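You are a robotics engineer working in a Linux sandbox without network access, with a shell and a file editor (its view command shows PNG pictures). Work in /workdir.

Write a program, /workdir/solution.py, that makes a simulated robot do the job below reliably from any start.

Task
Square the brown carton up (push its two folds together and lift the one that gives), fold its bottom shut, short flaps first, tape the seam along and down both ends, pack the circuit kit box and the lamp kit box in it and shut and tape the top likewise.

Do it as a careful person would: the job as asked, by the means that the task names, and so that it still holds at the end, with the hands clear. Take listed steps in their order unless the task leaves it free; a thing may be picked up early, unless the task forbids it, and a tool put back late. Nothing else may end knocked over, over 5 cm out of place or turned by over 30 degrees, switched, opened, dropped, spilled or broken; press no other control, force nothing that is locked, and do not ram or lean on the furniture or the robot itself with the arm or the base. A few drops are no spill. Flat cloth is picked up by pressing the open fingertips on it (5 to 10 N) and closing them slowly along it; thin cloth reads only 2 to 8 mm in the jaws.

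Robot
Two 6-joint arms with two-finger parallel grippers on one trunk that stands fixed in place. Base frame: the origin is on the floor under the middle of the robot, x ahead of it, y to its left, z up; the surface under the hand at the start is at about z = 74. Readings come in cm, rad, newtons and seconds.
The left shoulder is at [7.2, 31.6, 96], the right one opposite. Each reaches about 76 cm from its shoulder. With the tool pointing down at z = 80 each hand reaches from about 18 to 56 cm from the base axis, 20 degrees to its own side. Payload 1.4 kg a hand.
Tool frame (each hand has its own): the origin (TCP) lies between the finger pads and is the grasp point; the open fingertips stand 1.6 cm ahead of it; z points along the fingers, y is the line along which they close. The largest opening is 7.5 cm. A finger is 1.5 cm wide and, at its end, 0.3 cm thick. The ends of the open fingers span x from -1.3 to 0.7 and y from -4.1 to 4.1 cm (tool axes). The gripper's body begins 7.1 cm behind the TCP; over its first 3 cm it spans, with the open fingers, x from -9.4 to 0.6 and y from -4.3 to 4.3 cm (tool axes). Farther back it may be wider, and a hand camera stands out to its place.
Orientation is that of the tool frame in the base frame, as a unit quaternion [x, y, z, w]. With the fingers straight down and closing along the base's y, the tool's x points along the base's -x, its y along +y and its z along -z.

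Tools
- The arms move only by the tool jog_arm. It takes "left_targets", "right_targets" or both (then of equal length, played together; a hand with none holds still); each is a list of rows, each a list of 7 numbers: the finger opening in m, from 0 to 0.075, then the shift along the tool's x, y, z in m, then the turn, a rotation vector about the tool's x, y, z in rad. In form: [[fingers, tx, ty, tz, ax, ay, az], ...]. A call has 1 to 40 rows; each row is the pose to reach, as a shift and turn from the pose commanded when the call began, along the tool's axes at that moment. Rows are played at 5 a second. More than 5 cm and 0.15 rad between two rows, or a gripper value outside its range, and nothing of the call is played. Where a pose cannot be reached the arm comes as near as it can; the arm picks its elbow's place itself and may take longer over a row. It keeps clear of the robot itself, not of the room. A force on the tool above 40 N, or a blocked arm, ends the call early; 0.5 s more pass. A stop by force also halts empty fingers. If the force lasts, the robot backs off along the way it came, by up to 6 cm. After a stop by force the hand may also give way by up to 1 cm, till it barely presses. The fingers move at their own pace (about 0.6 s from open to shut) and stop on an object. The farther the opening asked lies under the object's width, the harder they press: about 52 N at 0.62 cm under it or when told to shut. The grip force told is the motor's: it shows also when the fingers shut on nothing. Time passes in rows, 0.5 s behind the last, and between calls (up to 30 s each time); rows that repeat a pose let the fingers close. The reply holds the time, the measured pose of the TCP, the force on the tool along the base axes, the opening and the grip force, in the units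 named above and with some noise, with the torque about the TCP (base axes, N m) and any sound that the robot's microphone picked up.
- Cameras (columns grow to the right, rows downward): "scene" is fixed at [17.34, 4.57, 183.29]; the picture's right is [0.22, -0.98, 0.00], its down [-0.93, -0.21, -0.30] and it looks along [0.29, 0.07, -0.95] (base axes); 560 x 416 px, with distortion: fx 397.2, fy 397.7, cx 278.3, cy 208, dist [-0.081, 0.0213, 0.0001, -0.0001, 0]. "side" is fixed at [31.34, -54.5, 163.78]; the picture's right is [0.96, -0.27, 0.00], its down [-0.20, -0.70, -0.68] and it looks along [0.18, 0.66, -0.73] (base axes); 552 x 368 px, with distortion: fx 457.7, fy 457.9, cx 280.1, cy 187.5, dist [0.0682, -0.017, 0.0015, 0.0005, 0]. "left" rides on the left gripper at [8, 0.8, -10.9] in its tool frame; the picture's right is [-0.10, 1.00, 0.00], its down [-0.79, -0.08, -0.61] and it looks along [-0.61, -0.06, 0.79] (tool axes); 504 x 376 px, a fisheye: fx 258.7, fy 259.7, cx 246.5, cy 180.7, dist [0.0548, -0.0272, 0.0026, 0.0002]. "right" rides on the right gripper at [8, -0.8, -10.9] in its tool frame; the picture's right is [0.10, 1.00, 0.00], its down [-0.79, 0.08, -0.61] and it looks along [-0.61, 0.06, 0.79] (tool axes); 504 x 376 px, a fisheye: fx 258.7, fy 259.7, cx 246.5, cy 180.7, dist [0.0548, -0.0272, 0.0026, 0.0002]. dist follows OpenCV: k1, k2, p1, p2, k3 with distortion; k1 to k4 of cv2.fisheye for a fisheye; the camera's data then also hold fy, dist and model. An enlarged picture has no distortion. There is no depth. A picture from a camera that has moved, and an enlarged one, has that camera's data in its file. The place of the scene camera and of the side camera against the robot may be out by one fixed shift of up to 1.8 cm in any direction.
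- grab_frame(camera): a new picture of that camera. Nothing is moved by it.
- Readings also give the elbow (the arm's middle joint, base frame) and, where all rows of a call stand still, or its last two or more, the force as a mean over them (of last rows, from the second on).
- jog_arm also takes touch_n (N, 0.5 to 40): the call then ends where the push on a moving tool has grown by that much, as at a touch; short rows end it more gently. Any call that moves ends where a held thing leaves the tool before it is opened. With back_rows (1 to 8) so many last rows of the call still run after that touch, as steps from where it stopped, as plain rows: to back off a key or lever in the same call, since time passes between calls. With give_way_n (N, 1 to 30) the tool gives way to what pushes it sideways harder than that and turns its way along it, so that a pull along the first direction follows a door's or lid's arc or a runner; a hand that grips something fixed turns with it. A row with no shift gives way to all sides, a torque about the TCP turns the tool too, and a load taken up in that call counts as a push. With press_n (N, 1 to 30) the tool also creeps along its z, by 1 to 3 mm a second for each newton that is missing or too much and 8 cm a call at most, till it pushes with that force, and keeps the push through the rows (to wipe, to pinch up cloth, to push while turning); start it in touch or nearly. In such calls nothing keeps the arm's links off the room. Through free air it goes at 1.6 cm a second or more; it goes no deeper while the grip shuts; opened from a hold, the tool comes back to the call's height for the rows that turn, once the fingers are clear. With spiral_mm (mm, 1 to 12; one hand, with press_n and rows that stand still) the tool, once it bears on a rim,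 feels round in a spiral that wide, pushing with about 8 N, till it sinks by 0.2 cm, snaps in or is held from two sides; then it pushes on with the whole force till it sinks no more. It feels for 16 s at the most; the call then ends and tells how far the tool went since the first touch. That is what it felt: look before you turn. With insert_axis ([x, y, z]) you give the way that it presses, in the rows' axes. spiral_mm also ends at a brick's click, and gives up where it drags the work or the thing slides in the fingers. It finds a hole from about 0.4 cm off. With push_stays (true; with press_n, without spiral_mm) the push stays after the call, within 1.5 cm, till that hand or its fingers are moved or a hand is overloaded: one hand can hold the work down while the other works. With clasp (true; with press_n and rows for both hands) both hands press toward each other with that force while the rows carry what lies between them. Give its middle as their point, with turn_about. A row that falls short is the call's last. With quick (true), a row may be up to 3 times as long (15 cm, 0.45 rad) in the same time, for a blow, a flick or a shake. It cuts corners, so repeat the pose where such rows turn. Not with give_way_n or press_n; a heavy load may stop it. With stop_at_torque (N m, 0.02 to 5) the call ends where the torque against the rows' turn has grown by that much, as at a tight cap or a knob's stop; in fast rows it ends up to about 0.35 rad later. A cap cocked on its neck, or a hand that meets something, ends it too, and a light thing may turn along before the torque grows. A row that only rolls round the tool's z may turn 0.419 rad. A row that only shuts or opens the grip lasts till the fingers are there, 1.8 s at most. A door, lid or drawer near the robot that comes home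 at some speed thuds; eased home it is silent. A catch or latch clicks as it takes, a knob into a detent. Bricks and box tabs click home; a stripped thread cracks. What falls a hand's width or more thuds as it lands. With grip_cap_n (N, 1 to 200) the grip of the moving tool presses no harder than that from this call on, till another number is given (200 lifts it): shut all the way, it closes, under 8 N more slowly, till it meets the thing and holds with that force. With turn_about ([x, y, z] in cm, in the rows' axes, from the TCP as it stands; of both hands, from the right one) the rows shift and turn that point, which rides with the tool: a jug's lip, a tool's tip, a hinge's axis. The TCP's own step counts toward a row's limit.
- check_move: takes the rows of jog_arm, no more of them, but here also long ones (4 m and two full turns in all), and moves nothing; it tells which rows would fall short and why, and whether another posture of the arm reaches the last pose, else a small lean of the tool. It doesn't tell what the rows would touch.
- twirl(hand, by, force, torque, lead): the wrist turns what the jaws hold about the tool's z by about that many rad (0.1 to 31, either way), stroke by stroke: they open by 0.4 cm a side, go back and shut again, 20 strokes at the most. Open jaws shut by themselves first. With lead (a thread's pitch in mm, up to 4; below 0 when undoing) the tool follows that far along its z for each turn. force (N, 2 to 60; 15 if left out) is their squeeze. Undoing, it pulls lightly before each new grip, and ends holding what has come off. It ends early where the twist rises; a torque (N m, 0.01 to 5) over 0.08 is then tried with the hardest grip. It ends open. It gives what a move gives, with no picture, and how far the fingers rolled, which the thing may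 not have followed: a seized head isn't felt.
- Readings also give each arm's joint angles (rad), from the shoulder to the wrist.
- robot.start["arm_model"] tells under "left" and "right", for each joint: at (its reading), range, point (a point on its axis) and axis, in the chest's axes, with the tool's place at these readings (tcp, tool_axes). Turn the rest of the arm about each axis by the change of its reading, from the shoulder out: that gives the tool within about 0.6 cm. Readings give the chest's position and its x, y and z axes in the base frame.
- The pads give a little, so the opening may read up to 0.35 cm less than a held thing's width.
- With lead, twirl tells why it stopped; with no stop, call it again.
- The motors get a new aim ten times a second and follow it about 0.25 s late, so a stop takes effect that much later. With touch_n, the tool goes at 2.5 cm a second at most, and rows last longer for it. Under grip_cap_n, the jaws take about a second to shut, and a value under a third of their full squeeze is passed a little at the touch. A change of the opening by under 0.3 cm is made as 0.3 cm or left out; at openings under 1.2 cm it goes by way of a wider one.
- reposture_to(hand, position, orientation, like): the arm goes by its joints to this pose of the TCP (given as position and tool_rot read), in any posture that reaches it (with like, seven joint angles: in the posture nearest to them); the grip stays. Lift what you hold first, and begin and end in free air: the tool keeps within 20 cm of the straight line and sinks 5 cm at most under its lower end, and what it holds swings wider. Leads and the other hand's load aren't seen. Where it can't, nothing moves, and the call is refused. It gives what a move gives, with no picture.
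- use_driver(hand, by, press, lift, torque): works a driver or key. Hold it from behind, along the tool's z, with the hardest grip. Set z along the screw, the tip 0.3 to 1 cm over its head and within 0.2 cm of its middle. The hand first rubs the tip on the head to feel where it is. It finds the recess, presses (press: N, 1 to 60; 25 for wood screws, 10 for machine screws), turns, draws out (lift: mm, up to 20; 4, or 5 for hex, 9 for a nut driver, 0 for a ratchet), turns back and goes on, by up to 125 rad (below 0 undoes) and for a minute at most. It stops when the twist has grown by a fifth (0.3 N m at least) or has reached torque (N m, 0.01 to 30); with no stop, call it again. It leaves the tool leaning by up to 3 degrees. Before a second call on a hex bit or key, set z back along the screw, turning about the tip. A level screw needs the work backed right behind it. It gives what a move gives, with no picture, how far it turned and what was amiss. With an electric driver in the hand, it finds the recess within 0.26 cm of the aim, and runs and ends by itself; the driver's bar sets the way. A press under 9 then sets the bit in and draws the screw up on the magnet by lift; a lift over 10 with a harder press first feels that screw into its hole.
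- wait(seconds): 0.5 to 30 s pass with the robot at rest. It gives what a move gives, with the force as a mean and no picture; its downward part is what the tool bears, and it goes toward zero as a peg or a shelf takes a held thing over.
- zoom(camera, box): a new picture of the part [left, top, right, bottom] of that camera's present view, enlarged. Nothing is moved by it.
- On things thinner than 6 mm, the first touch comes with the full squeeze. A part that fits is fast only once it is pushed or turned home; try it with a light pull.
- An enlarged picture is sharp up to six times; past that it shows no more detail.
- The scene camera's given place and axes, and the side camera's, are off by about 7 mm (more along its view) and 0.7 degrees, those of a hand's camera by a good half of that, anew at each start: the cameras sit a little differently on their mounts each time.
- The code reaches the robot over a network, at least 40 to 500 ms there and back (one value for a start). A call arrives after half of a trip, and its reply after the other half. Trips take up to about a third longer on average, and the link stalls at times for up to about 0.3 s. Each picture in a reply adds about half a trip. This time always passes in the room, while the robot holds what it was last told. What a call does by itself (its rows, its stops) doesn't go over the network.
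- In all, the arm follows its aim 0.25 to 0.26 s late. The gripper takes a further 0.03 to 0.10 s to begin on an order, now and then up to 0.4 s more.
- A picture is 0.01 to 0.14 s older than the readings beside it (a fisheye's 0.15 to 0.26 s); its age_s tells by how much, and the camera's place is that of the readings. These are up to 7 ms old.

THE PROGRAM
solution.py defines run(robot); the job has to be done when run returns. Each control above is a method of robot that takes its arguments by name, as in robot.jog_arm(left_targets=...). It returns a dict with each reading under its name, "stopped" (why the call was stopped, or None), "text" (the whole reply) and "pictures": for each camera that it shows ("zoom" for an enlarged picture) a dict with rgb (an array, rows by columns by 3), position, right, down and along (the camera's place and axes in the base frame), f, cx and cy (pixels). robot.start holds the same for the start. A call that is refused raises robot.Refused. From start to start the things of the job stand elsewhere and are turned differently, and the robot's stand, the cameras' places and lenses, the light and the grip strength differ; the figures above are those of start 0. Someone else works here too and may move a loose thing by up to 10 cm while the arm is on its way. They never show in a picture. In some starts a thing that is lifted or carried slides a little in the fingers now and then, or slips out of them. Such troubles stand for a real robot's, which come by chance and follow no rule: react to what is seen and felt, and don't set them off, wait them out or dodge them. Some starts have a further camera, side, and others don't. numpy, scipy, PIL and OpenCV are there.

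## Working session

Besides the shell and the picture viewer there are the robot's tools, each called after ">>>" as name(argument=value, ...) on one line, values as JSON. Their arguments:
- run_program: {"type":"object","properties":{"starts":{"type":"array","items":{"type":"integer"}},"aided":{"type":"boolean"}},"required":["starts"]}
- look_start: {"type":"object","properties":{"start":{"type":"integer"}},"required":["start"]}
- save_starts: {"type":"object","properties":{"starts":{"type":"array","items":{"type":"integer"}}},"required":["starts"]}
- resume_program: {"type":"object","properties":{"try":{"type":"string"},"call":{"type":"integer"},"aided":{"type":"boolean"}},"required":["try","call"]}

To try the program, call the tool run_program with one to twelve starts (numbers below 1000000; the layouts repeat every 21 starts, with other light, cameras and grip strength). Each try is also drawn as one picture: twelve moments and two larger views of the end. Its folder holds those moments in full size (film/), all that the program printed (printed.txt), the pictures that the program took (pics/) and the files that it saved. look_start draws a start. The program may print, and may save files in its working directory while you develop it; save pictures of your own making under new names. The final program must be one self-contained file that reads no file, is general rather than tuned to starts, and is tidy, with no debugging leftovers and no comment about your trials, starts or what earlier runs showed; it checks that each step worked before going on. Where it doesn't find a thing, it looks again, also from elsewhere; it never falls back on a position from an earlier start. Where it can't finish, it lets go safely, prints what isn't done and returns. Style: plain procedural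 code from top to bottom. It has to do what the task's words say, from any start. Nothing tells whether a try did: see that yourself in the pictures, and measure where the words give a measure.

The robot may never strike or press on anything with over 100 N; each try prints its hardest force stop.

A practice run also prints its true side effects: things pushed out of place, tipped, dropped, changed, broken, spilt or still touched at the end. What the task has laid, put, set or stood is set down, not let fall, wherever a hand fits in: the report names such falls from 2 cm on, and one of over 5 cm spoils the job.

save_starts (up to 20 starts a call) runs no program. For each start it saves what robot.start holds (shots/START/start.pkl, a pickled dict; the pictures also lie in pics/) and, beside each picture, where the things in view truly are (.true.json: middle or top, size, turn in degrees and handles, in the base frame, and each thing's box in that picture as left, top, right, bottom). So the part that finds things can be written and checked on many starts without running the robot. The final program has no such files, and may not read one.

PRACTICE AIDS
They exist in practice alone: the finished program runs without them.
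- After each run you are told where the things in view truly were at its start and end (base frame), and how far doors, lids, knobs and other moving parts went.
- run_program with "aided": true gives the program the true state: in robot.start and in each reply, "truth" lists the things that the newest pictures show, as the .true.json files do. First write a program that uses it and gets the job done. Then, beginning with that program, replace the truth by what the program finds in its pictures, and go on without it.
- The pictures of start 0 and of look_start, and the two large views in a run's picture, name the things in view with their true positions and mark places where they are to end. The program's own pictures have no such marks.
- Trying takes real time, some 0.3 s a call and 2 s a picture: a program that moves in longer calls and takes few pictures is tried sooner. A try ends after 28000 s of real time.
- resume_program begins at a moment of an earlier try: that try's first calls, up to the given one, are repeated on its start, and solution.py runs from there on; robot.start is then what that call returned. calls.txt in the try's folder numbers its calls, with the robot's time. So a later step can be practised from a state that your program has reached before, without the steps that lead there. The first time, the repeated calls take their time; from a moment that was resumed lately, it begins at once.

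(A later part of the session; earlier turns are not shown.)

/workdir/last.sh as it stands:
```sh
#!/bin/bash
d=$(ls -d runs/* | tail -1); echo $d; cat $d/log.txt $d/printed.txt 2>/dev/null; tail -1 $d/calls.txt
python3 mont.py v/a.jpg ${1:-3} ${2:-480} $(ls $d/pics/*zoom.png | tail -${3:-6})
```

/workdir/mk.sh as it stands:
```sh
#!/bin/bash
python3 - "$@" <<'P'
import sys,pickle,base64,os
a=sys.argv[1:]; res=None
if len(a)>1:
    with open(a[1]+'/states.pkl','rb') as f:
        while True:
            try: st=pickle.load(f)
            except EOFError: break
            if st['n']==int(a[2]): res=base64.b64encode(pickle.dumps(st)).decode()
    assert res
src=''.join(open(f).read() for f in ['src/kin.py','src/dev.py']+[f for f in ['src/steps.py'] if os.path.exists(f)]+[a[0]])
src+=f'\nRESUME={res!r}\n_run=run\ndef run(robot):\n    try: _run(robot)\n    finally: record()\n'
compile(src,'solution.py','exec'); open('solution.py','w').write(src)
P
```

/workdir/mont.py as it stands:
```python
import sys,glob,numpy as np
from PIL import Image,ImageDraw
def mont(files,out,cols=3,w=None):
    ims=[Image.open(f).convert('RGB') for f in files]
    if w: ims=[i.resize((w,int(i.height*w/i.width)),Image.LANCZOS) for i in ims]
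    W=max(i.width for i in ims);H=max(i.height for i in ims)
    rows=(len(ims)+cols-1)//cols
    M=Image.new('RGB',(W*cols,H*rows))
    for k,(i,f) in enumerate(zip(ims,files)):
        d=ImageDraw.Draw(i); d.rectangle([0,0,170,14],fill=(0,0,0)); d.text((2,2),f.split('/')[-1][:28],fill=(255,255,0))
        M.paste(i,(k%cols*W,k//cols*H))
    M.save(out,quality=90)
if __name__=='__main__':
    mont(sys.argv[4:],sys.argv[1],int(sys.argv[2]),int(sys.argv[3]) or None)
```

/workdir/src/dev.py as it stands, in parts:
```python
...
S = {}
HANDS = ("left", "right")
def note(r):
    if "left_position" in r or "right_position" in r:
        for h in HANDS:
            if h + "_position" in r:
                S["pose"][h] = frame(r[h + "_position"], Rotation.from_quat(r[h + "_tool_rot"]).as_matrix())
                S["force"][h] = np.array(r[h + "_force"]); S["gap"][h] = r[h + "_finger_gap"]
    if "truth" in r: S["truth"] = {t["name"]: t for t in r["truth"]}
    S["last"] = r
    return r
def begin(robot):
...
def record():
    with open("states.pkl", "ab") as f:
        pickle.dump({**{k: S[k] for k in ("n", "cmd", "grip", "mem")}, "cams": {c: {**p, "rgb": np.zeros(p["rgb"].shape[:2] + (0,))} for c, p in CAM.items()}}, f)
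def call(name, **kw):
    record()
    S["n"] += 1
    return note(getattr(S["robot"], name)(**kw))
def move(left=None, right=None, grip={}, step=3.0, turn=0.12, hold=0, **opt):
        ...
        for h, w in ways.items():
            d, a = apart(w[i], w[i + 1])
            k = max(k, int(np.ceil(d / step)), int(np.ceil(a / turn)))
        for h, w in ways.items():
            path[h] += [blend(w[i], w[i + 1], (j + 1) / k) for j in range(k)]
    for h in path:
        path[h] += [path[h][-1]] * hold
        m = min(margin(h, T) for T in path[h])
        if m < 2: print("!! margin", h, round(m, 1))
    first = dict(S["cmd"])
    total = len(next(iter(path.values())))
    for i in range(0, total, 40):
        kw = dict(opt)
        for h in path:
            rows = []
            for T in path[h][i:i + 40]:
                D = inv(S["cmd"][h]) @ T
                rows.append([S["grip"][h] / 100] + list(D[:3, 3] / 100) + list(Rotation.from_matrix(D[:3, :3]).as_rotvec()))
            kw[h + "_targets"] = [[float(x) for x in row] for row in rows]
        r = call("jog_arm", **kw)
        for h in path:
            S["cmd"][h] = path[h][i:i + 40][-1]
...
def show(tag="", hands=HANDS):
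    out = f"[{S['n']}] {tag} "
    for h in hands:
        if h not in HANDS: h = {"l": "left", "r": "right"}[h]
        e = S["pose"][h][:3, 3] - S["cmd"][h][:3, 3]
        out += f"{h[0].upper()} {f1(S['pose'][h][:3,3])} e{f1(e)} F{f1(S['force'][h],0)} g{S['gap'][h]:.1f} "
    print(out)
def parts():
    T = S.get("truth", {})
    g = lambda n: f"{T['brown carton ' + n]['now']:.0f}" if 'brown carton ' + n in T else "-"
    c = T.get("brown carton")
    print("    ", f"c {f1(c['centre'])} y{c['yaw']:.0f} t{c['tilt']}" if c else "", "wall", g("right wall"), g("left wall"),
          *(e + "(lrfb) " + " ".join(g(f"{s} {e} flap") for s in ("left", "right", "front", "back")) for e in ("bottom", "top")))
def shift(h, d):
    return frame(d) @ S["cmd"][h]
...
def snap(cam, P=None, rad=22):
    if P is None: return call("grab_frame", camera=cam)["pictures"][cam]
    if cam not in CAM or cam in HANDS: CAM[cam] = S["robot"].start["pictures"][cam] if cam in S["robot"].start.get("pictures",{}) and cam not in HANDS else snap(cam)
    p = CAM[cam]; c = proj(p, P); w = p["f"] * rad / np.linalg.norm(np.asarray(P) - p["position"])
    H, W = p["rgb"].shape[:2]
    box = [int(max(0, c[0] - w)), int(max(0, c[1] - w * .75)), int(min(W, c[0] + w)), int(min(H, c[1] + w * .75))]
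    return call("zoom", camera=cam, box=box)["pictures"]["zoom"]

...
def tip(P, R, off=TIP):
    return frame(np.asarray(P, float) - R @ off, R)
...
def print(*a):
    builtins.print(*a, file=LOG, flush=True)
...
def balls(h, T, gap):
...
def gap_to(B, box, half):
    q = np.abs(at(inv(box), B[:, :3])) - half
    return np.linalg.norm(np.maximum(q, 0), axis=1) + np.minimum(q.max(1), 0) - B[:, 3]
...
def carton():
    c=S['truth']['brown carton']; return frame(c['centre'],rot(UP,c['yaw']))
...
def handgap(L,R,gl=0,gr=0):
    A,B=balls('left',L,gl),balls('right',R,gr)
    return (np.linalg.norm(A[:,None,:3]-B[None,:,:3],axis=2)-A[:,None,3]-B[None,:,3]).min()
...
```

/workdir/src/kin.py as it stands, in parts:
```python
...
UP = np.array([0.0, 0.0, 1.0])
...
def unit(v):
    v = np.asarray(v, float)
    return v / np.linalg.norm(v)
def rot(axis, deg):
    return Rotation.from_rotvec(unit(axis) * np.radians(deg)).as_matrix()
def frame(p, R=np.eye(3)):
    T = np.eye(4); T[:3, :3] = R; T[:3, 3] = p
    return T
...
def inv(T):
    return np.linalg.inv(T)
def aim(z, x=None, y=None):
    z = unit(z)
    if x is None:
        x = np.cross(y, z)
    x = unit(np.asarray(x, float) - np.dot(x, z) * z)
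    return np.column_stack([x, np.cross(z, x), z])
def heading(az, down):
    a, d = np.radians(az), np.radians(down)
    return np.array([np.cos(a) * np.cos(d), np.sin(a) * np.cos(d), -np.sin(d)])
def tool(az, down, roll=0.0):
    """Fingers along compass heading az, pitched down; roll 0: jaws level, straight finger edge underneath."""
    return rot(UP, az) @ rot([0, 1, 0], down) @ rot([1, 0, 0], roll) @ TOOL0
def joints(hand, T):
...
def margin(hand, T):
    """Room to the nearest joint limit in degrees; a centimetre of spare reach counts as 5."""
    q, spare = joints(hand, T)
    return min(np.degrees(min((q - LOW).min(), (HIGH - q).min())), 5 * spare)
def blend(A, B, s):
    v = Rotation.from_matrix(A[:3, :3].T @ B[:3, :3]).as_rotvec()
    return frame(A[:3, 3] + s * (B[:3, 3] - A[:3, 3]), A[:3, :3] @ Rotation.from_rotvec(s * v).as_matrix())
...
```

```bash
cd /workdir
cat > src/steps.py <<'E'
BEAM=(frame([3,0,85]),np.array([13.5,44,4.5]))
def thing(n):
    t=S['truth'][n]; return frame(t['centre'],rot(UP,t['yaw'])),np.array(t['size'])/2
def clear(h,T,gap,obst=()):
    B=balls(h,T,gap)
    return min([(B[:,2]-B[:,3]-74).min()]+[gap_to(B,*o).min() for o in [BEAM,*obst]])
def report(tag,h,Ts,gap=0,obst=()):
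    print(tag,h[0],'margin',round(min(margin(h,T) for T in Ts)),'clear',round(min(clear(h,T,gap,obst) for T in Ts),1))
def clasp_pose(h,c,u,psi,out,tau=35):
    n=-u if h=='right' else u
    f=np.cross(UP,u)*np.cos(np.radians(psi))-UP*np.sin(np.radians(psi)); t=np.radians(tau)
    return tip(c-n*out,aim(n*np.cos(t)+f*np.sin(t),x=f*np.cos(t)-n*np.sin(t)),np.array([-1.0,0,1.6]))
def both(c,u,psi,out,tau=35): return {h:clasp_pose(h,c,u,psi,out,tau) for h in HANDS}
def ways(L): return {h:[p[h] for p in L] for h in HANDS}
E
cat > e12.py <<'E'
def run(robot):
    begin(robot); snap('scene'); C=carton(); u=C[:3,0]; c=C[:3,3]+UP*7.65; parts()
    obst=[thing(n) for n in ('circuit kit box','lamp kit box','red tape gun') if n in S['truth']]
    k=c+UP*1.2
    move(**{h:frame([*S['cmd'][h][:2,3],100],S['cmd'][h][:3,:3]) for h in HANDS})
    way=[both(k+UP*16,u,60,15),both(k+UP*2,u,40,14),both(k,u,35,13),both(k,u,35,9.4)]
    for h in HANDS: report('in',h,ways(way)[h],7.5,obst)
    move(**ways(way[:3]),grip={'left':7.5,'right':7.5},hold=2); show('near'); parts()
    move(**way[3],step=.7,hold=3); show('clasp'); parts(); snap('scene',c,28); snap('side',c,28)
    u2=heading(-90,0); k2=np.array([45,-4,74+12.55+3])
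    way=[both(k+UP*5,u,35,9.4)]+[both(k+UP*5+(k2-k-UP*5)*s,unit(u+(u2-u)*s),35+90*s,9.4) for s in np.linspace(.1,1,10)]
    for h in HANDS: report('turn',h,ways(way)[h],7.5,obst)
    move(**way[0],step=1.5,hold=2); show('up'); parts()
    move(**ways(way[1:6]),hold=2); show('half'); parts(); snap('side',c,28)
    move(**ways(way[6:]),hold=2); show('turned'); parts();  snap('side',c,28); print(S['truth'].get('brown carton inside'))
    move(**both(k2-UP*3.2,u2,125,9.4),step=.7,hold=2); show('down'); parts()
    move(**both(k2-UP*3.2,u2,125,15),step=1,hold=2); show('off'); snap('scene',c,28); snap('side',c,28); parts()
E
./mk.sh e12.py runs/020_start2 74
```

```text
(no output)
```

>>> resume_program(try="runs/020_start2", call=74, aided=true)

```text
start 2: the program ran to its end; ended at 151 s after 15 calls; force stops 0; side effects: carton left is still touched; picture: runs/021_start2/film.png
truly, at the start (base frame, cm): brown carton middle [48.0, 4.7, 74.2], turned -104.0 degrees; circuit kit box middle [49.1, 32.3, 77.2], turned 18.0 degrees; brown carton inside top [43.6, 5.8, 81.8], turned -104.0 degrees; lamp kit box middle [45.8, 46.6, 77.2], turned -130.0 degrees; red tape gun middle [54.0, -29.7, 76.9], turned 16.0 degrees; brown carton right bottom flap middle [35.2, -11.1, 74.4], turned to -0.0 degrees (shut 90.0, open 0.0); brown carton right wall middle [43.4, -13.2, 74.4], turned to 2.0 degrees (shut 90.0, open 0.0); brown carton back bottom flap middle [35.7, -7.6, 75.1], turned to 0.0 degrees (shut 90.0, open 0.0); brown carton back wall middle [44.3, -9.8, 75.1], turned to 178.0 degrees (shut 90.0, open 0.0); brown carton back top flap middle [52.9, -12.0, 75.1], turned to 0.0 degrees (shut 90.0, open 0.0); scrap tray middle [56.5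, -63.0, 75.5], turned -90.0 degrees
truly, at the end (base frame, cm): brown carton middle [49.0, 6.4, 74.2], turned -71.0 degrees; circuit kit box middle [49.1, 32.3, 77.2], turned 18.0 degrees; brown carton inside top [44.8, 4.9, 81.8], turned -71.0 degrees; lamp kit box middle [45.8, 46.6, 77.2], turned -130.0 degrees; brown carton left wall middle [47.0, 12.1, 80.0], turned to 47.5 degrees (shut 90.0, open 0.0); brown carton left bottom flap middle [39.0, 9.3, 80.0], turned to 1.3 degrees (shut 90.0, open 0.0); brown carton right bottom flap middle [46.3, -11.7, 79.8], turned to 1.1 degrees (shut 90.0, open 0.0); brown carton back bottom flap middle [43.9, -6.1, 85.6], turned to -0.6 degrees (shut 90.0, open 0.0); brown carton left top flap middle [55.0, 14.9, 80.0], turned to 0.0 degrees (shut 90.0, open 0.0); brown carton front bottom flap middle [40.6, 3.5, 74.2], turned to 0.1 degrees (shut 90.0, open 0.0); brown carton right wall middle [54.3, -8.9, 79.8], turned to 47.5 degrees (shut 90.0, open 0.0); brown carton back wall middle [52.3, -3.2, 85.6], turned to 132.5 degrees (shut 90.0, open 0.0); red tape gun middle [54.0, -30.1, 76.9], turned 17.0 degrees; brown carton front top flap middle [57.4, 9.3, 74.2], turned to 1.1 degrees (shut 90.0, open 0.0); brown carton back top flap middle [60.7, -0.3, 85.6], turned to 0.0 degrees (shut 90.0, open 0.0); brown carton right top flap middle [62.3, -6.1, 79.8], turned to -0.0 degrees (shut 90.0, open 0.0)
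truly, parts that move: brown carton right bottom flap turns from 90 (shut) to 0 (open) degrees: -0 at the start, -0 to 3.1 on the way, 1.1 at the end; brown carton right wall turns from 90 (shut) to 0 (open) degrees: 2 at the start, 2 to 135.1 on the way, 47.5 at the end; brown carton back bottom flap turns from 90 (shut) to 0 (open) degrees: 0 at the start, -0.6 to 0 on the way, -0.6 at the end; brown carton back wall turns from 90 (shut) to 0 (open) degrees: 178 at the start, 45 to 178 on the way, 132.5 at the end; brown carton back top flap turns from 90 (shut) to 0 (open) degrees: 0 at the start, 0 to 0 on the way, 0 at the end; brown carton left wall turns from 90 (shut) to 0 (open) degrees: 105.8 at the start, 27 to 135.1 on the way, 47.5 at the end; brown carton left bottom flap turns from 90 (shut) to 0 (open) degrees: 0 at the start, 0 to 1.3 on the way, 1.3 at the end; brown carton left top flap turns from 90 (shut) to 0 (open) degrees: 0 at the start, 0 to 0 on the way, 0 at the end
```

```bash
cd /workdir && ./last.sh 3 480 6
```

```text
runs/021_start2
     c 44.2,-0.6,74.2 y-101 t0 wall 91 91 bottom(lrfb) 0 -0 0 0 top(lrfb) 0 -0 - 0
in l margin 14 clear 2.1
in r margin 10 clear 2.0
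[77] near L 47.0,14.1,83.3 e0.0,0.0,0.2 F1,1,3 g7.5 R 41.1,-15.2,82.4 e-0.1,-0.0,-0.7 F-1,-0,4 g7.5 
     c 44.2,-0.6,74.2 y-101 t0 wall 91 91 bottom(lrfb) 0 -0 0 0 top(lrfb) 0 -0 - 0
[78] clasp L 47.3,11.8,82.7 e1.0,1.3,-0.4 F1,9,3 g7.5 R 42.4,-13.2,81.9 e0.4,-1.5,-1.2 F-4,-10,2 g7.5 
     c 45.7,-0.8,74.2 y-100 t0 wall 88 88 bottom(lrfb) 0 3 0 0 top(lrfb) 0 -0 - 0
turn l margin 2 clear 8.0
turn r margin -14 clear 6.9
[81] up L 46.7,11.1,87.8 e0.5,0.6,-0.3 F-0,2,-4 g7.5 R 42.3,-12.2,87.5 e0.3,-0.5,-0.6 F0,-3,-5 g7.5 
     c 45.8,0.1,77.9 y-96 t20 wall 63 63 bottom(lrfb) 0 2 0 0 top(lrfb) 0 -0 - 0
[82] half L 45.9,9.2,89.0 e0.2,0.3,0.1 F-4,1,-0 g7.5 R 43.9,-13.9,88.4 e0.4,-0.4,-0.5 F-2,-2,1 g7.5 
     c 50.1,0.2,77.7 y-88 t18 wall 59 59 bottom(lrfb) 1 3 0 -0 top(lrfb) 0 -0 - 0
!! margin left 1.6
!! margin right -13.7
[84] turned L 45.9,7.5,90.0 e0.8,0.2,0.4 F-2,2,4 g7.5 R 45.0,-15.6,88.7 e-0.1,-0.3,-0.9 F-9,-1,-1 g7.5 
     c 51.1,2.7,76.9 y-73 t15 wall 46 46 bottom(lrfb) 1 1 0 -1 top(lrfb) 0 -0 - 0
{'name': 'brown carton inside', 'top': [45.7, 3.5, 84.4], 'size': [20.8, 13.8], 'yaw': -72.0}
!! margin right -12.4
[86] down L 45.0,7.4,87.2 e-0.0,0.1,0.8 F-1,-0,4 g7.5 R 45.1,-15.5,85.8 e0.1,-0.2,-0.7 F-4,-1,0 g7.5 
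     c 48.8,6.4,76.9 y-70 t14 wall 27 27 bottom(lrfb) 1 1 0 -1 top(lrfb) 0 -0 - 0
!! margin left -3.2
!! margin right -17.9
[87] off L 45.0,11.0,86.5 e-0.0,-1.9,0.1 F2,-0,1 g7.5 R 45.0,-18.6,85.6 e-0.0,2.3,-0.8 F6,-0,-1 g7.5 
     c 49.0,6.4,74.2 y-71 t0 wall 48 48 bottom(lrfb) 1 1 0 -1 top(lrfb) 0 -0 1 0
89 150.9 s zoom
```

View /workdir/v/a.jpg

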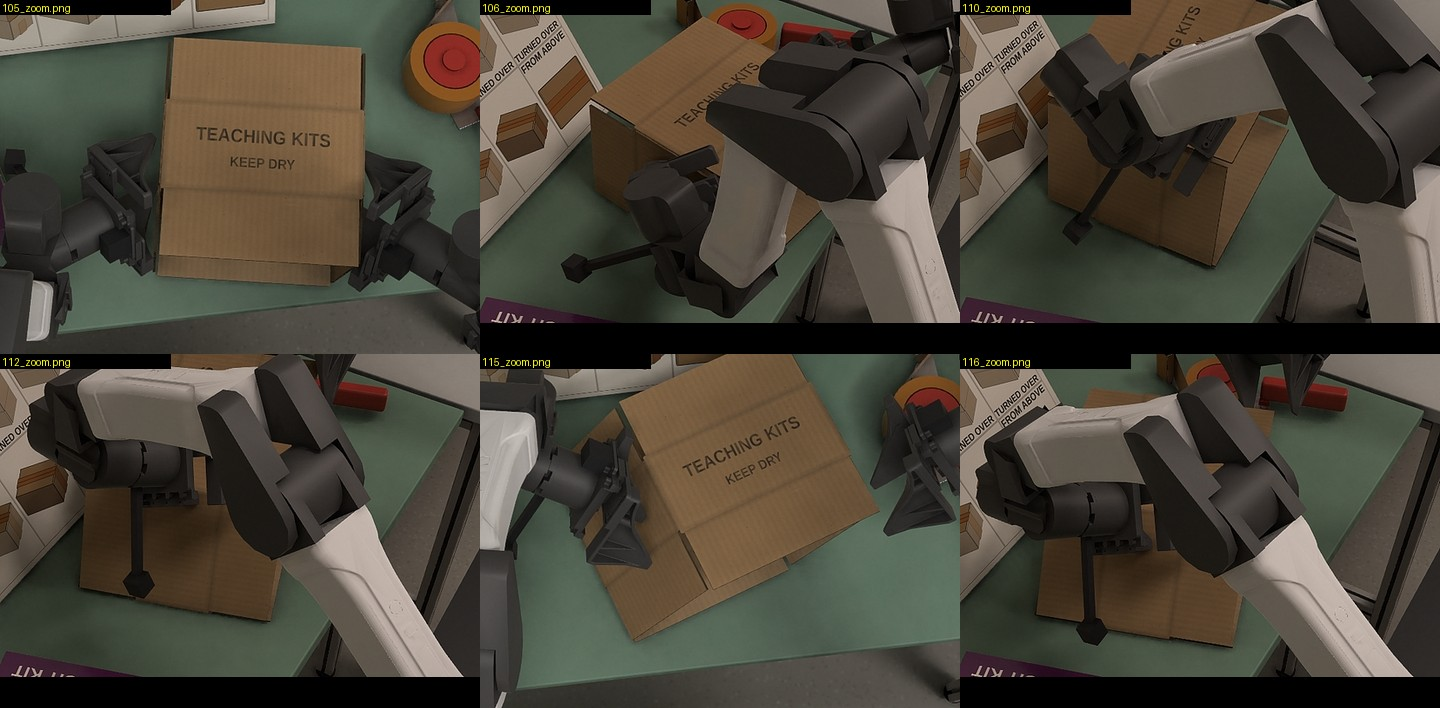

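```bash
cd /workdir
cat > e13.py <<'E'
def run(robot):
    begin(robot); snap('scene'); C=carton()@frame([0,0,7.65]); u,v=C[:3,0],C[:3,1]; parts()
    move(left=frame([35,32,103],tool(-20,60)),right=frame([*S['cmd']['right'][:2,3],100],S['cmd']['right'][:3,:3]))
    G=frame([1,-7.8,7.65],tool(110,0,-90))
    P=C@G; back=frame(-v*7.5)@P
    report('in','right',[back,P])
    move(right=[frame([30,-12,102],tool(10,30,-60)),frame(UP*6)@back,back],grip={'right':3.5},hold=2); show('before','r')
    move(right=P,step=1.5,hold=1); move(grip={'right':0},hold=3); show('pinch','r'); parts()
    D=frame([41,-3,74+12.55],rot(UP,-90)@rot([1,0,0],-90))
    way=[frame(UP*(8*np.sin(np.pi*s)**.5+1.5*s))@blend(C,D,s)@G for s in np.linspace(0.05,1,12)]
    report('turn','right',way)
    move(right=way[:6],hold=1); parts(); move(right=way[6:],hold=2); show('turned','r'); parts(); snap('side',[42,0,86],28)
    move(right=D@G,step=.5,hold=2); show('down','r'); parts()
    move(grip={'right':3},hold=2); move(right=shift('right',UP*9)); snap('scene',[42,0,90],26); parts()
    C=carton(); c=np.array(S['truth']['brown carton back wall']['centre'])/2+C[:3,3]/2; u=C[:3,0]; print(c,u)
    def P(h,a,r=6):
        n=-u if h=='right' else u; a=np.radians(a)
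        return tip(c-n*11+UP*5.05+r*(UP*np.cos(a)+n*np.sin(a))+.5*(UP*np.sin(a)-n*np.cos(a)),aim(n*.5-UP*.866,x=-UP))
    for h in HANDS: report('fold',h,[P(h,a) for a in (-20,45,90,135)])
    move(**{h:[frame(UP*10)@P(h,-20),P(h,-20)] for h in HANDS},grip={h:0 for h in HANDS})
    for top in (45,90,110,135):
        move(**{h:[P(h,a) for a in np.linspace(0,top,12)] for h in HANDS},hold=2); show(f'to {top}'); parts()
        if top==90: snap('side',c+UP*5,24)
        move(**{h:[P(h,a) for a in np.linspace(top,-5,10)] for h in HANDS},hold=2); parts()
    call('wait',seconds=10); parts()
    snap('scene',c+UP*5,24); snap('side',c+UP*5,24)
E
./mk.sh e13.py runs/020_start2 74
```

```text
(no output)
```

>>> resume_program(try="runs/020_start2", call=74, aided=true)

```text
start 2: the program ran to its end; ended at 191 s after 25 calls; force stops 0; side effects: none; picture: runs/022_start2/film.png
truly, at the start (base frame, cm): brown carton middle [48.0, 4.7, 74.2], turned -104.0 degrees; circuit kit box middle [49.1, 32.3, 77.2], turned 18.0 degrees; brown carton inside top [43.6, 5.8, 81.8], turned -104.0 degrees; lamp kit box middle [45.8, 46.6, 77.2], turned -130.0 degrees; red tape gun middle [54.0, -29.7, 76.9], turned 16.0 degrees; brown carton right bottom flap middle [35.2, -11.1, 74.4], turned to -0.0 degrees (shut 90.0, open 0.0); brown carton right wall middle [43.4, -13.2, 74.4], turned to 2.0 degrees (shut 90.0, open 0.0); brown carton back bottom flap middle [35.7, -7.6, 75.1], turned to 0.0 degrees (shut 90.0, open 0.0); brown carton back wall middle [44.3, -9.8, 75.1], turned to 178.0 degrees (shut 90.0, open 0.0); brown carton back top flap middle [52.9, -12.0, 75.1], turned to 0.0 degrees (shut 90.0, open 0.0); scrap tray middle [56.5,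 -63.0, 75.5], turned -90.0 degrees
truly, at the end (base frame, cm): brown carton middle [44.2, -0.6, 74.2], turned -101.0 degrees; circuit kit box middle [49.1, 32.3, 77.2], turned 18.0 degrees; lamp kit box middle [45.8, 46.6, 77.2], turned -130.0 degrees; brown carton back bottom flap middle [35.5, 1.4, 89.5], turned to 0.0 degrees (shut 90.0, open 0.0); brown carton back wall middle [44.2, -0.4, 89.5], turned to 89.2 degrees (shut 90.0, open 0.0); brown carton right bottom flap middle [33.6, -9.8, 81.9], turned to -0.0 degrees (shut 90.0, open 0.0); brown carton right wall middle [42.0, -11.5, 81.9], turned to 90.8 degrees (shut 90.0, open 0.0); brown carton left wall middle [46.4, 10.5, 81.9], turned to 90.8 degrees (shut 90.0, open 0.0); brown carton left bottom flap middle [38.1, 12.1, 81.9], turned to 0.0 degrees (shut 90.0, open 0.0); brown carton back top flap middle [52.9, -2.2, 89.5], turned to 0.0 degrees (shut 90.0, open 0.0); brown carton left top flap middle [54.7, 8.8, 81.9], turned to 0.0 degrees (shut 90.0, open 0.0); brown carton right top flap middle [50.3, -13.2, 81.9], turned to -0.0 degrees (shut 90.0, open 0.0); brown carton front bottom flap middle [35.5, 1.1, 74.2], turned to 0.1 degrees (shut 90.0, open 0.0); carton leaflet middle [76.5, 13.9, 87.3], turned -89.0 degrees; red tape gun middle [54.0, -30.1, 76.9], turned 17.0 degrees
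truly, parts that move: brown carton right bottom flap turns from 90 (shut) to 0 (open) degrees: -0 at the start, -0 to -0 on the way, -0 at the end; brown carton right wall turns from 90 (shut) to 0 (open) degrees: 2 at the start, 2 to 90.8 on the way, 90.8 at the end; brown carton back bottom flap turns from 90 (shut) to 0 (open) degrees: 0 at the start, 0 to 0 on the way, 0 at the end; brown carton back wall turns from 90 (shut) to 0 (open) degrees: 178 at the start, 89.2 to 178 on the way, 89.2 at the end; brown carton back top flap turns from 90 (shut) to 0 (open) degrees: 0 at the start, 0 to 0 on the way, 0 at the end; brown carton left wall turns from 90 (shut) to 0 (open) degrees: 90.8 at the start, 90.8 to 90.8 on the way, 90.8 at the end; brown carton left bottom flap turns from 90 (shut) to 0 (open) degrees: 0 at the start, 0 to 0 on the way, 0 at the end; brown carton left top flap turns from 90 (shut) to 0 (open) degrees: 0 at the start, 0 to 0 on the way, 0 at the end
```

```bash
cd /workdir && ./last.sh 3 480 5
```

```text
runs/022_start2
     c 44.2,-0.6,74.2 y-101 t0 wall 91 91 bottom(lrfb) 0 -0 0 0 top(lrfb) 0 -0 - 0
in r margin -4 clear -4.0
!! margin right -4.1
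[77] before R 29.2,1.4,89.5 e0.2,0.0,0.0 F-0,-1,6 g3.5 
!! margin right -4.1
!! margin right -2.8
[79] pinch R 29.2,1.4,89.4 e-7.1,1.5,-0.1 F-1,-3,8 g0.0 
     c 44.2,-0.6,74.2 y-101 t0 wall 91 91 bottom(lrfb) 0 -0 0 0 top(lrfb) 0 -0 - 0
turn r margin -6 clear 2.4
     c 44.2,-0.6,74.2 y-101 t0 wall 91 91 bottom(lrfb) 0 -0 0 0 top(lrfb) 0 -0 - 0
!! margin right -5.9
[81] turned R 41.6,-2.4,96.3 e-7.1,1.6,0.4 F-2,-1,1 g0.0 
     c 44.2,-0.6,74.2 y-101 t0 wall 91 91 bottom(lrfb) 0 -0 0 0 top(lrfb) 0 -0 - 0
!! margin right -5.5
[83] down R 41.4,-2.6,94.7 e-7.3,1.4,0.3 F2,3,2 g0.0 
     c 44.2,-0.6,74.2 y-101 t0 wall 91 91 bottom(lrfb) 0 -0 0 0 top(lrfb) 0 -0 - 0
!! margin right -20.8
     c 44.2,-0.6,74.2 y-101 t0 wall 91 91 bottom(lrfb) 0 -0 0 0 top(lrfb) 0 -0 - 0
[44.2  -0.5  81.85] [-0.19 -0.98  0.  ]
fold l margin 13 clear 8.9
fold r margin 36 clear 8.9
!! margin left -23.1
!! margin right -15.8
[88] to 45 L 45.1,10.6,102.8 e-0.6,3.1,10.1 F-0,2,3 g0.0 R 35.8,-6.1,100.7 e-6.9,2.4,7.9 F1,-2,2 g0.0 
     c 44.2,-0.6,74.2 y-101 t0 wall 91 91 bottom(lrfb) 0 -0 0 0 top(lrfb) 0 -0 - 0
     c 44.2,-0.6,74.2 y-101 t0 wall 91 91 bottom(lrfb) 0 -0 0 0 top(lrfb) 0 -0 - 0
[90] to 90 L 45.2,8.4,98.6 e-0.1,2.9,9.9 F3,-1,2 g0.0 R 36.1,-4.2,96.5 e-6.9,2.3,7.9 F1,-0,2 g0.0 
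     c 44.2,-0.6,74.2 y-101 t0 wall 91 91 bottom(lrfb) 0 -0 0 0 top(lrfb) 0 -0 - 0
     c 44.2,-0.6,74.2 y-101 t0 wall 91 91 bottom(lrfb) 0 -0 0 0 top(lrfb) 0 -0 - 0
[93] to 110 L 45.2,8.5,96.4 e-0.2,2.9,9.9 F6,-2,1 g0.0 R 36.1,-4.3,94.6 e-6.9,2.3,8.0 F-0,0,2 g0.0 
     c 44.2,-0.6,74.2 y-101 t0 wall 91 91 bottom(lrfb) 0 -0 0 0 top(lrfb) 0 -0 - 0
     c 44.2,-0.6,74.2 y-101 t0 wall 91 91 bottom(lrfb) 0 -0 0 0 top(lrfb) 0 -0 - 0
[95] to 135 L 45.1,9.7,94.0 e-0.5,2.8,9.7 F7,-2,1 g0.0 R 35.9,-5.6,91.7 e-6.9,2.2,7.5 F5,3,0 g0.0 
     c 44.2,-0.6,74.2 y-101 t0 wall 91 91 bottom(lrfb) 0 -0 0 0 top(lrfb) 0 -0 - 0
     c 44.2,-0.6,74.2 y-101 t0 wall 91 91 bottom(lrfb) 0 -0 0 0 top(lrfb) 0 -0 - 0
     c 44.2,-0.6,74.2 y-101 t0 wall 91 91 bottom(lrfb) 0 -0 0 0 top(lrfb) 0 -0 - 0
99 191.3 s zoom
```

View /workdir/v/a.jpg

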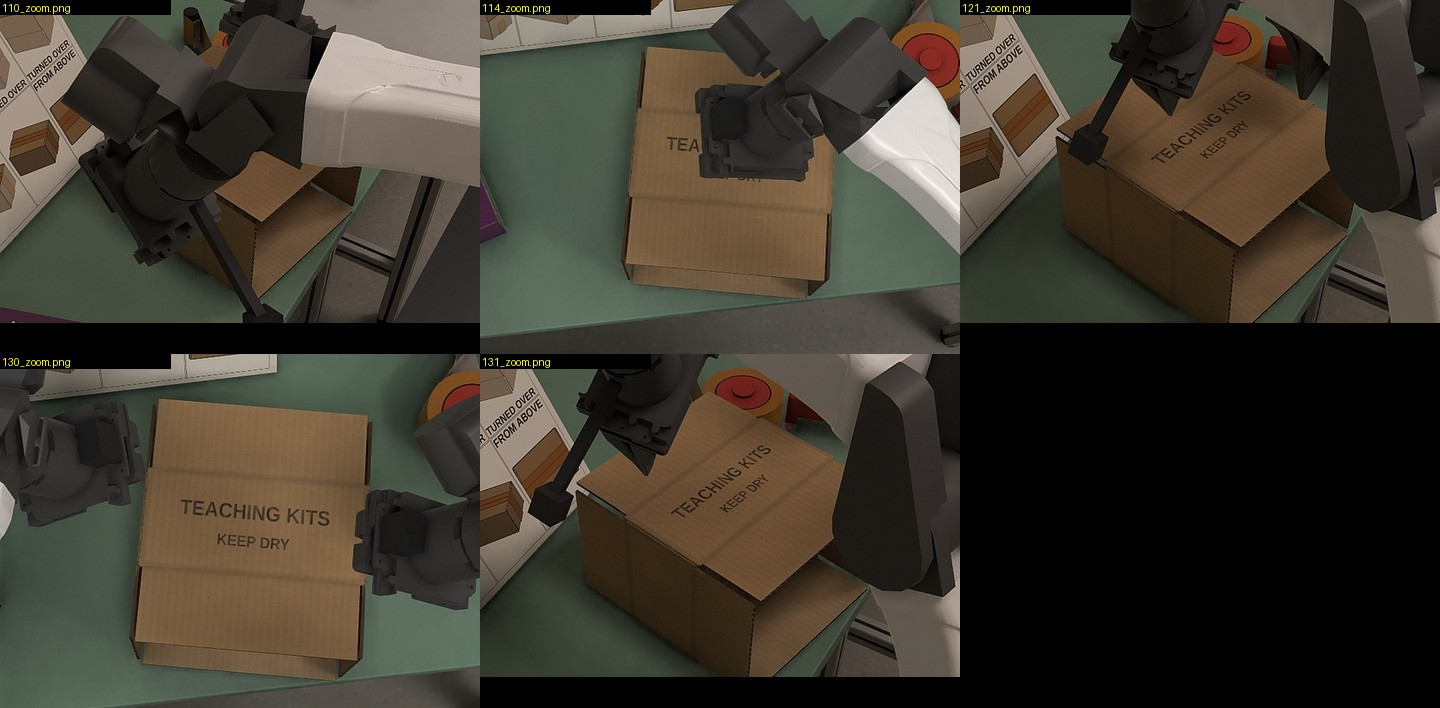

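```bash
cd /workdir
python3 - <<'P'
s=open('src/dev.py').read()
s=s.replace('''for k in ("n", "cmd", "grip", "mem")}, "cams"''','''for k in ("n", "cmd", "grip", "mem", "truth") if k in S}, "cams"''')
s=s.replace('''        if m < 2: print("!! margin", h, round(m, 1))
''','''        c = min(clear(h, T, S["grip"][h]) for T in path[h])
        if m < 3 or c < -1.2: print(f"!! [{S['n']}] {h} margin {m:.1f} clear {c:.1f}", np.degrees(joints(h, min(path[h], key=lambda T: margin(h, T)))[0]).round())
''')
s=s.replace('''    first = dict(S["cmd"])
''','''    first = dict(S["cmd"])
    pl, pr = (path.get(h, [S["cmd"][h]] * len(next(iter(path.values())))) for h in HANDS)
    g = min(handgap(a, b, S["grip"]["left"], S["grip"]["right"]) for a, b in zip(pl, pr))
    if g < 0.5: print(f"!! [{S['n']}] hands {g:.1f}")
''')
s=s.replace('''    if "truth" in r: S["truth"] = {t["name"]: t for t in r["truth"]}''','''    if "truth" in r:
        S.setdefault("truth", {}).update({t["name"]: t for t in r["truth"]}); S["seen"] = {t["name"] for t in r["truth"]}''')
s=s.replace('''if 'brown carton ' + n in T else "-"''','''if 'brown carton ' + n in S.get("seen", T) else "-"''')
open('src/dev.py','w').write(s)
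P
cat > dry.py <<'E'
import runpy,numpy as np,pickle,json,glob,os,sys,builtins
os.makedirs('/tmp/dry',exist_ok=True); os.chdir('/tmp/dry'); open('log.txt','w').close(); open('states.pkl','w').close()
g={}; exec(open('/workdir/solution.py').read(),g)
st=sys.argv[1]
start=pickle.load(open(f'/workdir/shots/{st}/start.pkl','rb'))
start['truth']=[t for f in glob.glob(f'/workdir/shots/{st}/pics/*.true.json') for t in json.load(open(f))['things']]
class Fake:
    class Refused(Exception): pass
    def __getattr__(s,n):
        def f(**k):
            S=g['S']
            for h in S['cmd']: S['pose'][h]=S['cmd'][h].copy()
            return {**{k:v for k,v in start.items() if 'joint' in k},'stopped':None,'text':'','pictures':{**start['pictures'],'zoom':start['pictures']['scene']}}
        return f
r=Fake(); r.start=start
g['print']=lambda *a: builtins.print(*a) if str(a[0]).startswith('!!') or 'margin' in map(str,a) else None
g['run'](r); builtins.print('dry ok, calls to',g['S']['n'])
E
cat >> mk.sh <<'E'
st=${2##*start}; timeout 300 python3 dry.py ${st:-${ST:-2}} 2>&1 | tail -${DN:-25}
E
cat > s1.py <<'E'
exec(open('src/kin.py').read()); import os; os.chdir('/tmp'); exec(open('/workdir/src/dev.py').read()); exec(open('/workdir/src/steps.py').read())
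import builtins; print=builtins.print
E
cat > /tmp/t.py <<'E'
exec(open('s1.py').read())
C=frame([44.2,-.6,81.85],rot(UP,-101)); v=C[:3,1]
for h,s in (('right',1),('left',-1)):
 for pit in (10,20,30):
  for az in (-10,0,15,30):
    G=frame([0,-9,7.65],rot([1,0,0],-pit)@tool(90+s*az,0,-90*s))
    D=frame([41,-3,86.55],rot(UP,-90)@rot([1,0,0],-90))@frame([0,-9,7.65],tool(90+s*az,0,-90*s))
    P=C@G; B=frame(-v*6)@P
    print(h,pit,az,[round(margin(h,T)) for T in (B,P,D)],[round(clear(h,T,3),1) for T in (B,P)])
E
python3 /tmp/t.py
```

```text
right 10 -10 [-3, 8, -32] [np.float64(-3.2), np.float64(0.9)]
right 10 0 [8, 12, -23] [np.float64(-0.4), np.float64(0.3)]
right 10 15 [16, 24, -8] [np.float64(-0.8), np.float64(0.3)]
right 10 30 [20, 16, 8] [np.float64(-1.0), np.float64(0.1)]
right 20 -10 [15, 18, -32] [np.float64(-0.0), np.float64(3.9)]
right 20 0 [18, 20, -23] [np.float64(1.7), np.float64(3.7)]
right 20 15 [24, 30, -8] [np.float64(1.4), np.float64(3.5)]
right 20 30 [35, 36, 8] [np.float64(0.7), np.float64(3.2)]
right 30 -10 [21, 28, -32] [np.float64(3.5), np.float64(7.1)]
right 30 0 [28, 30, -23] [np.float64(3.1), np.float64(6.9)]
right 30 15 [33, 38, -8] [np.float64(2.8), np.float64(6.4)]
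right 30 30 [38, 40, 8] [np.float64(2.4), np.float64(6.0)]
left 10 -10 [14, 22, -51] [np.float64(-1.0), np.float64(0.0)]
left 10 0 [24, 23, -40] [np.float64(-1.0), np.float64(0.2)]
left 10 15 [7, 9, -22] [np.float64(-0.9), np.float64(0.3)]
left 10 30 [-8, -1, -4] [np.float64(-0.7), np.float64(0.0)]
left 20 -10 [22, 28, -51] [np.float64(0.9), np.float64(3.1)]
left 20 0 [30, 37, -40] [np.float64(0.9), np.float64(3.2)]
left 20 15 [20, 28, -22] [np.float64(0.0), np.float64(3.5)]
left 20 30 [11, 20, -4] [np.float64(-0.0), np.float64(3.8)]
left 30 -10 [31, 35, -51] [np.float64(2.2), np.float64(5.7)]
left 30 0 [38, 44, -40] [np.float64(1.7), np.float64(5.9)]
left 30 15 [26, 33, -22] [np.float64(1.7), np.float64(6.4)]
left 30 30 [16, 24, -4] [np.float64(2.0), np.float64(6.3)]
```

```bash
cd /workdir && python3 - <<'P'
s=open('e13.py').read()
a=s.index("    G=frame("); b=s.index("    report('turn'")
s=s[:a]+'''    G=frame([0,-9,7.65],tool(120,0,-90))
    P=C@frame([0,-9,7.65],rot([1,0,0],-20)@tool(120,0,-90)); back=frame(-v*6+UP*.8)@P
    move(right=[frame([32,-12,102],tool(15,35,-60)),frame(UP*6)@back,back],grip={'right':4},hold=2); show('before','r')
    move(right=P,step=1.5,hold=1); move(right=frame(UP*2)@P,grip={'right':1.5},step=.7,hold=1); parts()
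    move(right=frame(UP*6)@P,grip={'right':0},step=1,hold=2); show('pinch','r'); parts()
    D=frame([40,-3,74+12.55],rot(UP,-90)@rot([1,0,0],-90)); C=S['cmd']['right']@inv(G)
    way=[frame(UP*(4*np.sin(np.pi*s)**.5+1.5*s))@blend(C,D,s)@G for s in np.linspace(0.05,1,12)]
'''+s[b:]
s=s.replace("c=np.array(S['truth']['brown carton back wall']['centre'])/2+C[:3,3]/2; u=C[:3,0]","c=np.array(S['truth']['brown carton back wall']['centre'])/2+C[:3,3]/2; u=C[:3,0]\n    if c[2]<85: c=D[:3,3]; u=D[:3,0]\n    c[2]=86.55")
s=s.replace("move(right=shift('right',UP*9))","move(right=shift('right',[-2,-3,7]))").replace("frame(UP*10)@P(h,-20)","frame(UP*6)@P(h,-20)")
s=s.replace("begin(robot); snap('scene');","begin(robot); snap('scene'); S['truth']['brown carton'].update(centre=[44.2,-.6,74.2],yaw=-101);")
open('e13.py','w').write(s)
P
./mk.sh e13.py runs/020_start2 74
```

```text
turn r margin 8 clear 11.5
!! [85] right margin 1.5 clear 22.6 [ 26.  41.  38.  87.  27. -60.]
fold l margin 22 clear 13.6
fold r margin 18 clear 13.6
dry ok, calls to 100
```

>>> resume_program(try="runs/020_start2", call=74, aided=true)

```text
start 2: the program ran to its end; ended at 193 s after 26 calls; force stops 0; side effects: none; picture: runs/023_start2/film.png
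truly, at the start (base frame, cm): brown carton middle [48.0, 4.7, 74.2], turned -104.0 degrees; circuit kit box middle [49.1, 32.3, 77.2], turned 18.0 degrees; brown carton inside top [43.6, 5.8, 81.8], turned -104.0 degrees; lamp kit box middle [45.8, 46.6, 77.2], turned -130.0 degrees; red tape gun middle [54.0, -29.7, 76.9], turned 16.0 degrees; brown carton right bottom flap middle [35.2, -11.1, 74.4], turned to -0.0 degrees (shut 90.0, open 0.0); brown carton right wall middle [43.4, -13.2, 74.4], turned to 2.0 degrees (shut 90.0, open 0.0); brown carton back bottom flap middle [35.7, -7.6, 75.1], turned to 0.0 degrees (shut 90.0, open 0.0); brown carton back wall middle [44.3, -9.8, 75.1], turned to 178.0 degrees (shut 90.0, open 0.0); brown carton back top flap middle [52.9, -12.0, 75.1], turned to 0.0 degrees (shut 90.0, open 0.0); scrap tray middle [56.5, -63.0, 75.5], turned -90.0 degrees
truly, at the end (base frame, cm): brown carton middle [33.4, -0.6, 86.6], turned -93.0 degrees; circuit kit box middle [49.1, 32.3, 77.2], turned 18.0 degrees; brown carton inside top [41.0, -1.0, 91.1], turned -93.0 degrees; lamp kit box middle [45.8, 46.6, 77.2], turned -130.0 degrees; brown carton right bottom flap middle [40.7, -8.9, 92.7], turned to 69.1 degrees (shut 90.0, open 0.0); brown carton left bottom flap middle [41.3, 6.5, 93.1], turned to 62.9 degrees (shut 90.0, open 0.0); brown carton right wall middle [40.5, -12.4, 86.6], turned to 88.1 degrees (shut 90.0, open 0.0); brown carton left wall middle [41.6, 9.9, 86.6], turned to 88.1 degrees (shut 90.0, open 0.0); brown carton front bottom flap middle [33.3, -0.6, 95.5], turned to -1.1 degrees (shut 90.0, open 0.0); brown carton back bottom flap middle [48.8, -1.9, 95.5], turned to -1.4 degrees (shut 90.0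, open 0.0); brown carton back wall middle [48.7, -1.9, 86.6], turned to 91.9 degrees (shut 90.0, open 0.0); brown carton right top flap middle [40.4, -12.4, 78.2], turned to 0.0 degrees (shut 90.0, open 0.0); brown carton left top flap middle [41.6, 9.9, 78.2], turned to 0.0 degrees (shut 90.0, open 0.0); brown carton front top flap middle [33.4, -0.6, 77.8], turned to -0.2 degrees (shut 90.0, open 0.0); brown carton back top flap middle [48.6, -1.9, 77.8], turned to 1.5 degrees (shut 90.0, open 0.0); red tape gun middle [54.0, -30.1, 76.9], turned 17.0 degrees
truly, parts that move: brown carton right bottom flap turns from 90 (shut) to 0 (open) degrees: -0 at the start, -0 to 130.9 on the way, 69.1 at the end; brown carton right wall turns from 90 (shut) to 0 (open) degrees: 2 at the start, 2 to 90.8 on the way, 88.1 at the end; brown carton back bottom flap turns from 90 (shut) to 0 (open) degrees: 0 at the start, -4.4 to 0.8 on the way, -1.4 at the end; brown carton back wall turns from 90 (shut) to 0 (open) degrees: 178 at the start, 89.2 to 178 on the way, 91.9 at the end; brown carton back top flap turns from 90 (shut) to 0 (open) degrees: 0 at the start, 0 to 2 on the way, 1.5 at the end; brown carton left wall turns from 90 (shut) to 0 (open) degrees: 90.8 at the start, 86.4 to 90.8 on the way, 88.1 at the end; brown carton left bottom flap turns from 90 (shut) to 0 (open) degrees: 0 at the start, 0 to 119.9 on the way, 62.9 at the end; brown carton left top flap turns from 90 (shut) to 0 (open) degrees: 0 at the start, 0 to 0 on the way, 0 at the end
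```

```bash
cd /workdir && ./last.sh 3 480 5
```

```text
runs/023_start2
     c 44.2,-0.6,74.2 y-101 t0 wall 91 91 bottom(lrfb) 0 -0 0 0 top(lrfb) 0 -0 - 0
[77] before R 29.6,2.2,89.7 e0.1,-0.0,-0.6 F-0,-0,2 g4.0 
     c 42.6,-0.2,75.0 y-102 t5 wall 90 90 bottom(lrfb) 0 -0 0 -1 top(lrfb) 0 -0 - 0
[80] pinch R 35.5,0.9,94.7 e0.1,-0.2,-0.8 F1,0,-5 g0.2 
     c 39.8,1.2,77.4 y-104 t15 wall 88 88 bottom(lrfb) 0 -0 0 -4 top(lrfb) 0 0 - 0
turn r margin 8 clear 11.5
     c 34.5,0.8,85.6 y-99 t54 wall 88 88 bottom(lrfb) 0 -0 0 0 top(lrfb) 0 0 - 0
[82] turned R 48.0,-3.0,96.6 e0.4,0.0,-0.5 F-5,-2,-2 g0.2 
     c 32.7,-1.0,87.0 y-94 t88 wall 88 88 bottom(lrfb) 0 -0 0 -0 top(lrfb) 0 0 - 0
[84] down R 48.0,-2.6,95.6 e0.3,0.4,0.1 F7,0,10 g0.2 
     c 32.4,-0.4,86.6 y-93 t90 wall 88 88 bottom(lrfb) 0 -0 0 1 top(lrfb) 0 0 1 0
!! [85] right margin 1.5 clear 22.6 [ 26.  41.  38.  87.  27. -60.]
     c 32.4,-0.4,86.6 y-93 t90 wall 88 88 bottom(lrfb) 0 -0 0 1 top(lrfb) 0 0 1 0
[40.05 -1.1  86.55] [-0.05 -1.    0.  ]
fold l margin 18 clear 13.6
fold r margin 22 clear 13.6
!! [87] left margin 2.9 clear 19.0 [-19.  22.  64.  85. -29.  72.]
[89] to 45 L 40.4,8.1,97.7 e-0.1,1.1,0.2 F-0,4,4 g0.0 R 39.3,-10.2,96.9 e-0.3,-0.9,-0.6 F2,-3,5 g0.0 
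     c 32.4,-0.4,86.6 y-93 t90 wall 88 88 bottom(lrfb) 34 36 0 1 top(lrfb) 0 0 1 0
     c 32.8,-0.3,86.6 y-92 t90 wall 86 86 bottom(lrfb) 15 16 0 1 top(lrfb) 0 0 0 2
[91] to 90 L 40.1,5.3,93.7 e-0.2,0.4,0.4 F-0,2,5 g0.0 R 39.6,-7.4,93.1 e-0.2,-0.3,-0.3 F-0,-4,5 g0.0 
     c 32.8,-0.4,86.6 y-92 t90 wall 87 87 bottom(lrfb) 78 87 -1 -2 top(lrfb) 0 0 -0 2
     c 33.2,-0.5,86.6 y-92 t90 wall 87 87 bottom(lrfb) 40 45 -1 -2 top(lrfb) 0 0 -0 2
[94] to 110 L 40.2,5.1,92.0 e-0.2,-0.1,0.7 F-1,0,5 g0.0 R 40.1,-7.1,91.2 e0.3,0.2,-0.1 F-1,1,4 g0.0 
     c 33.2,-0.5,86.6 y-92 t90 wall 88 88 bottom(lrfb) 95 106 -1 -2 top(lrfb) 0 0 -0 2
     c 33.4,-0.6,86.6 y-93 t90 wall 88 88 bottom(lrfb) 49 56 -1 -2 top(lrfb) 0 0 -0 2
[96] to 135 L 40.6,6.0,89.4 e0.2,-0.4,0.5 F1,-2,4 g0.0 R 40.1,-8.0,88.8 e0.4,0.6,-0.2 F-3,1,4 g0.0 
     c 33.4,-0.5,86.6 y-93 t90 wall 88 88 bottom(lrfb) 120 131 -1 -2 top(lrfb) 0 0 -0 2
     c 33.4,-0.6,86.6 y-93 t90 wall 88 88 bottom(lrfb) 63 69 -1 -1 top(lrfb) 0 0 -0 2
     c 33.4,-0.6,86.6 y-93 t90 wall 88 88 bottom(lrfb) 63 69 -1 -1 top(lrfb) 0 0 -0 2
100 193.0 s zoom
```

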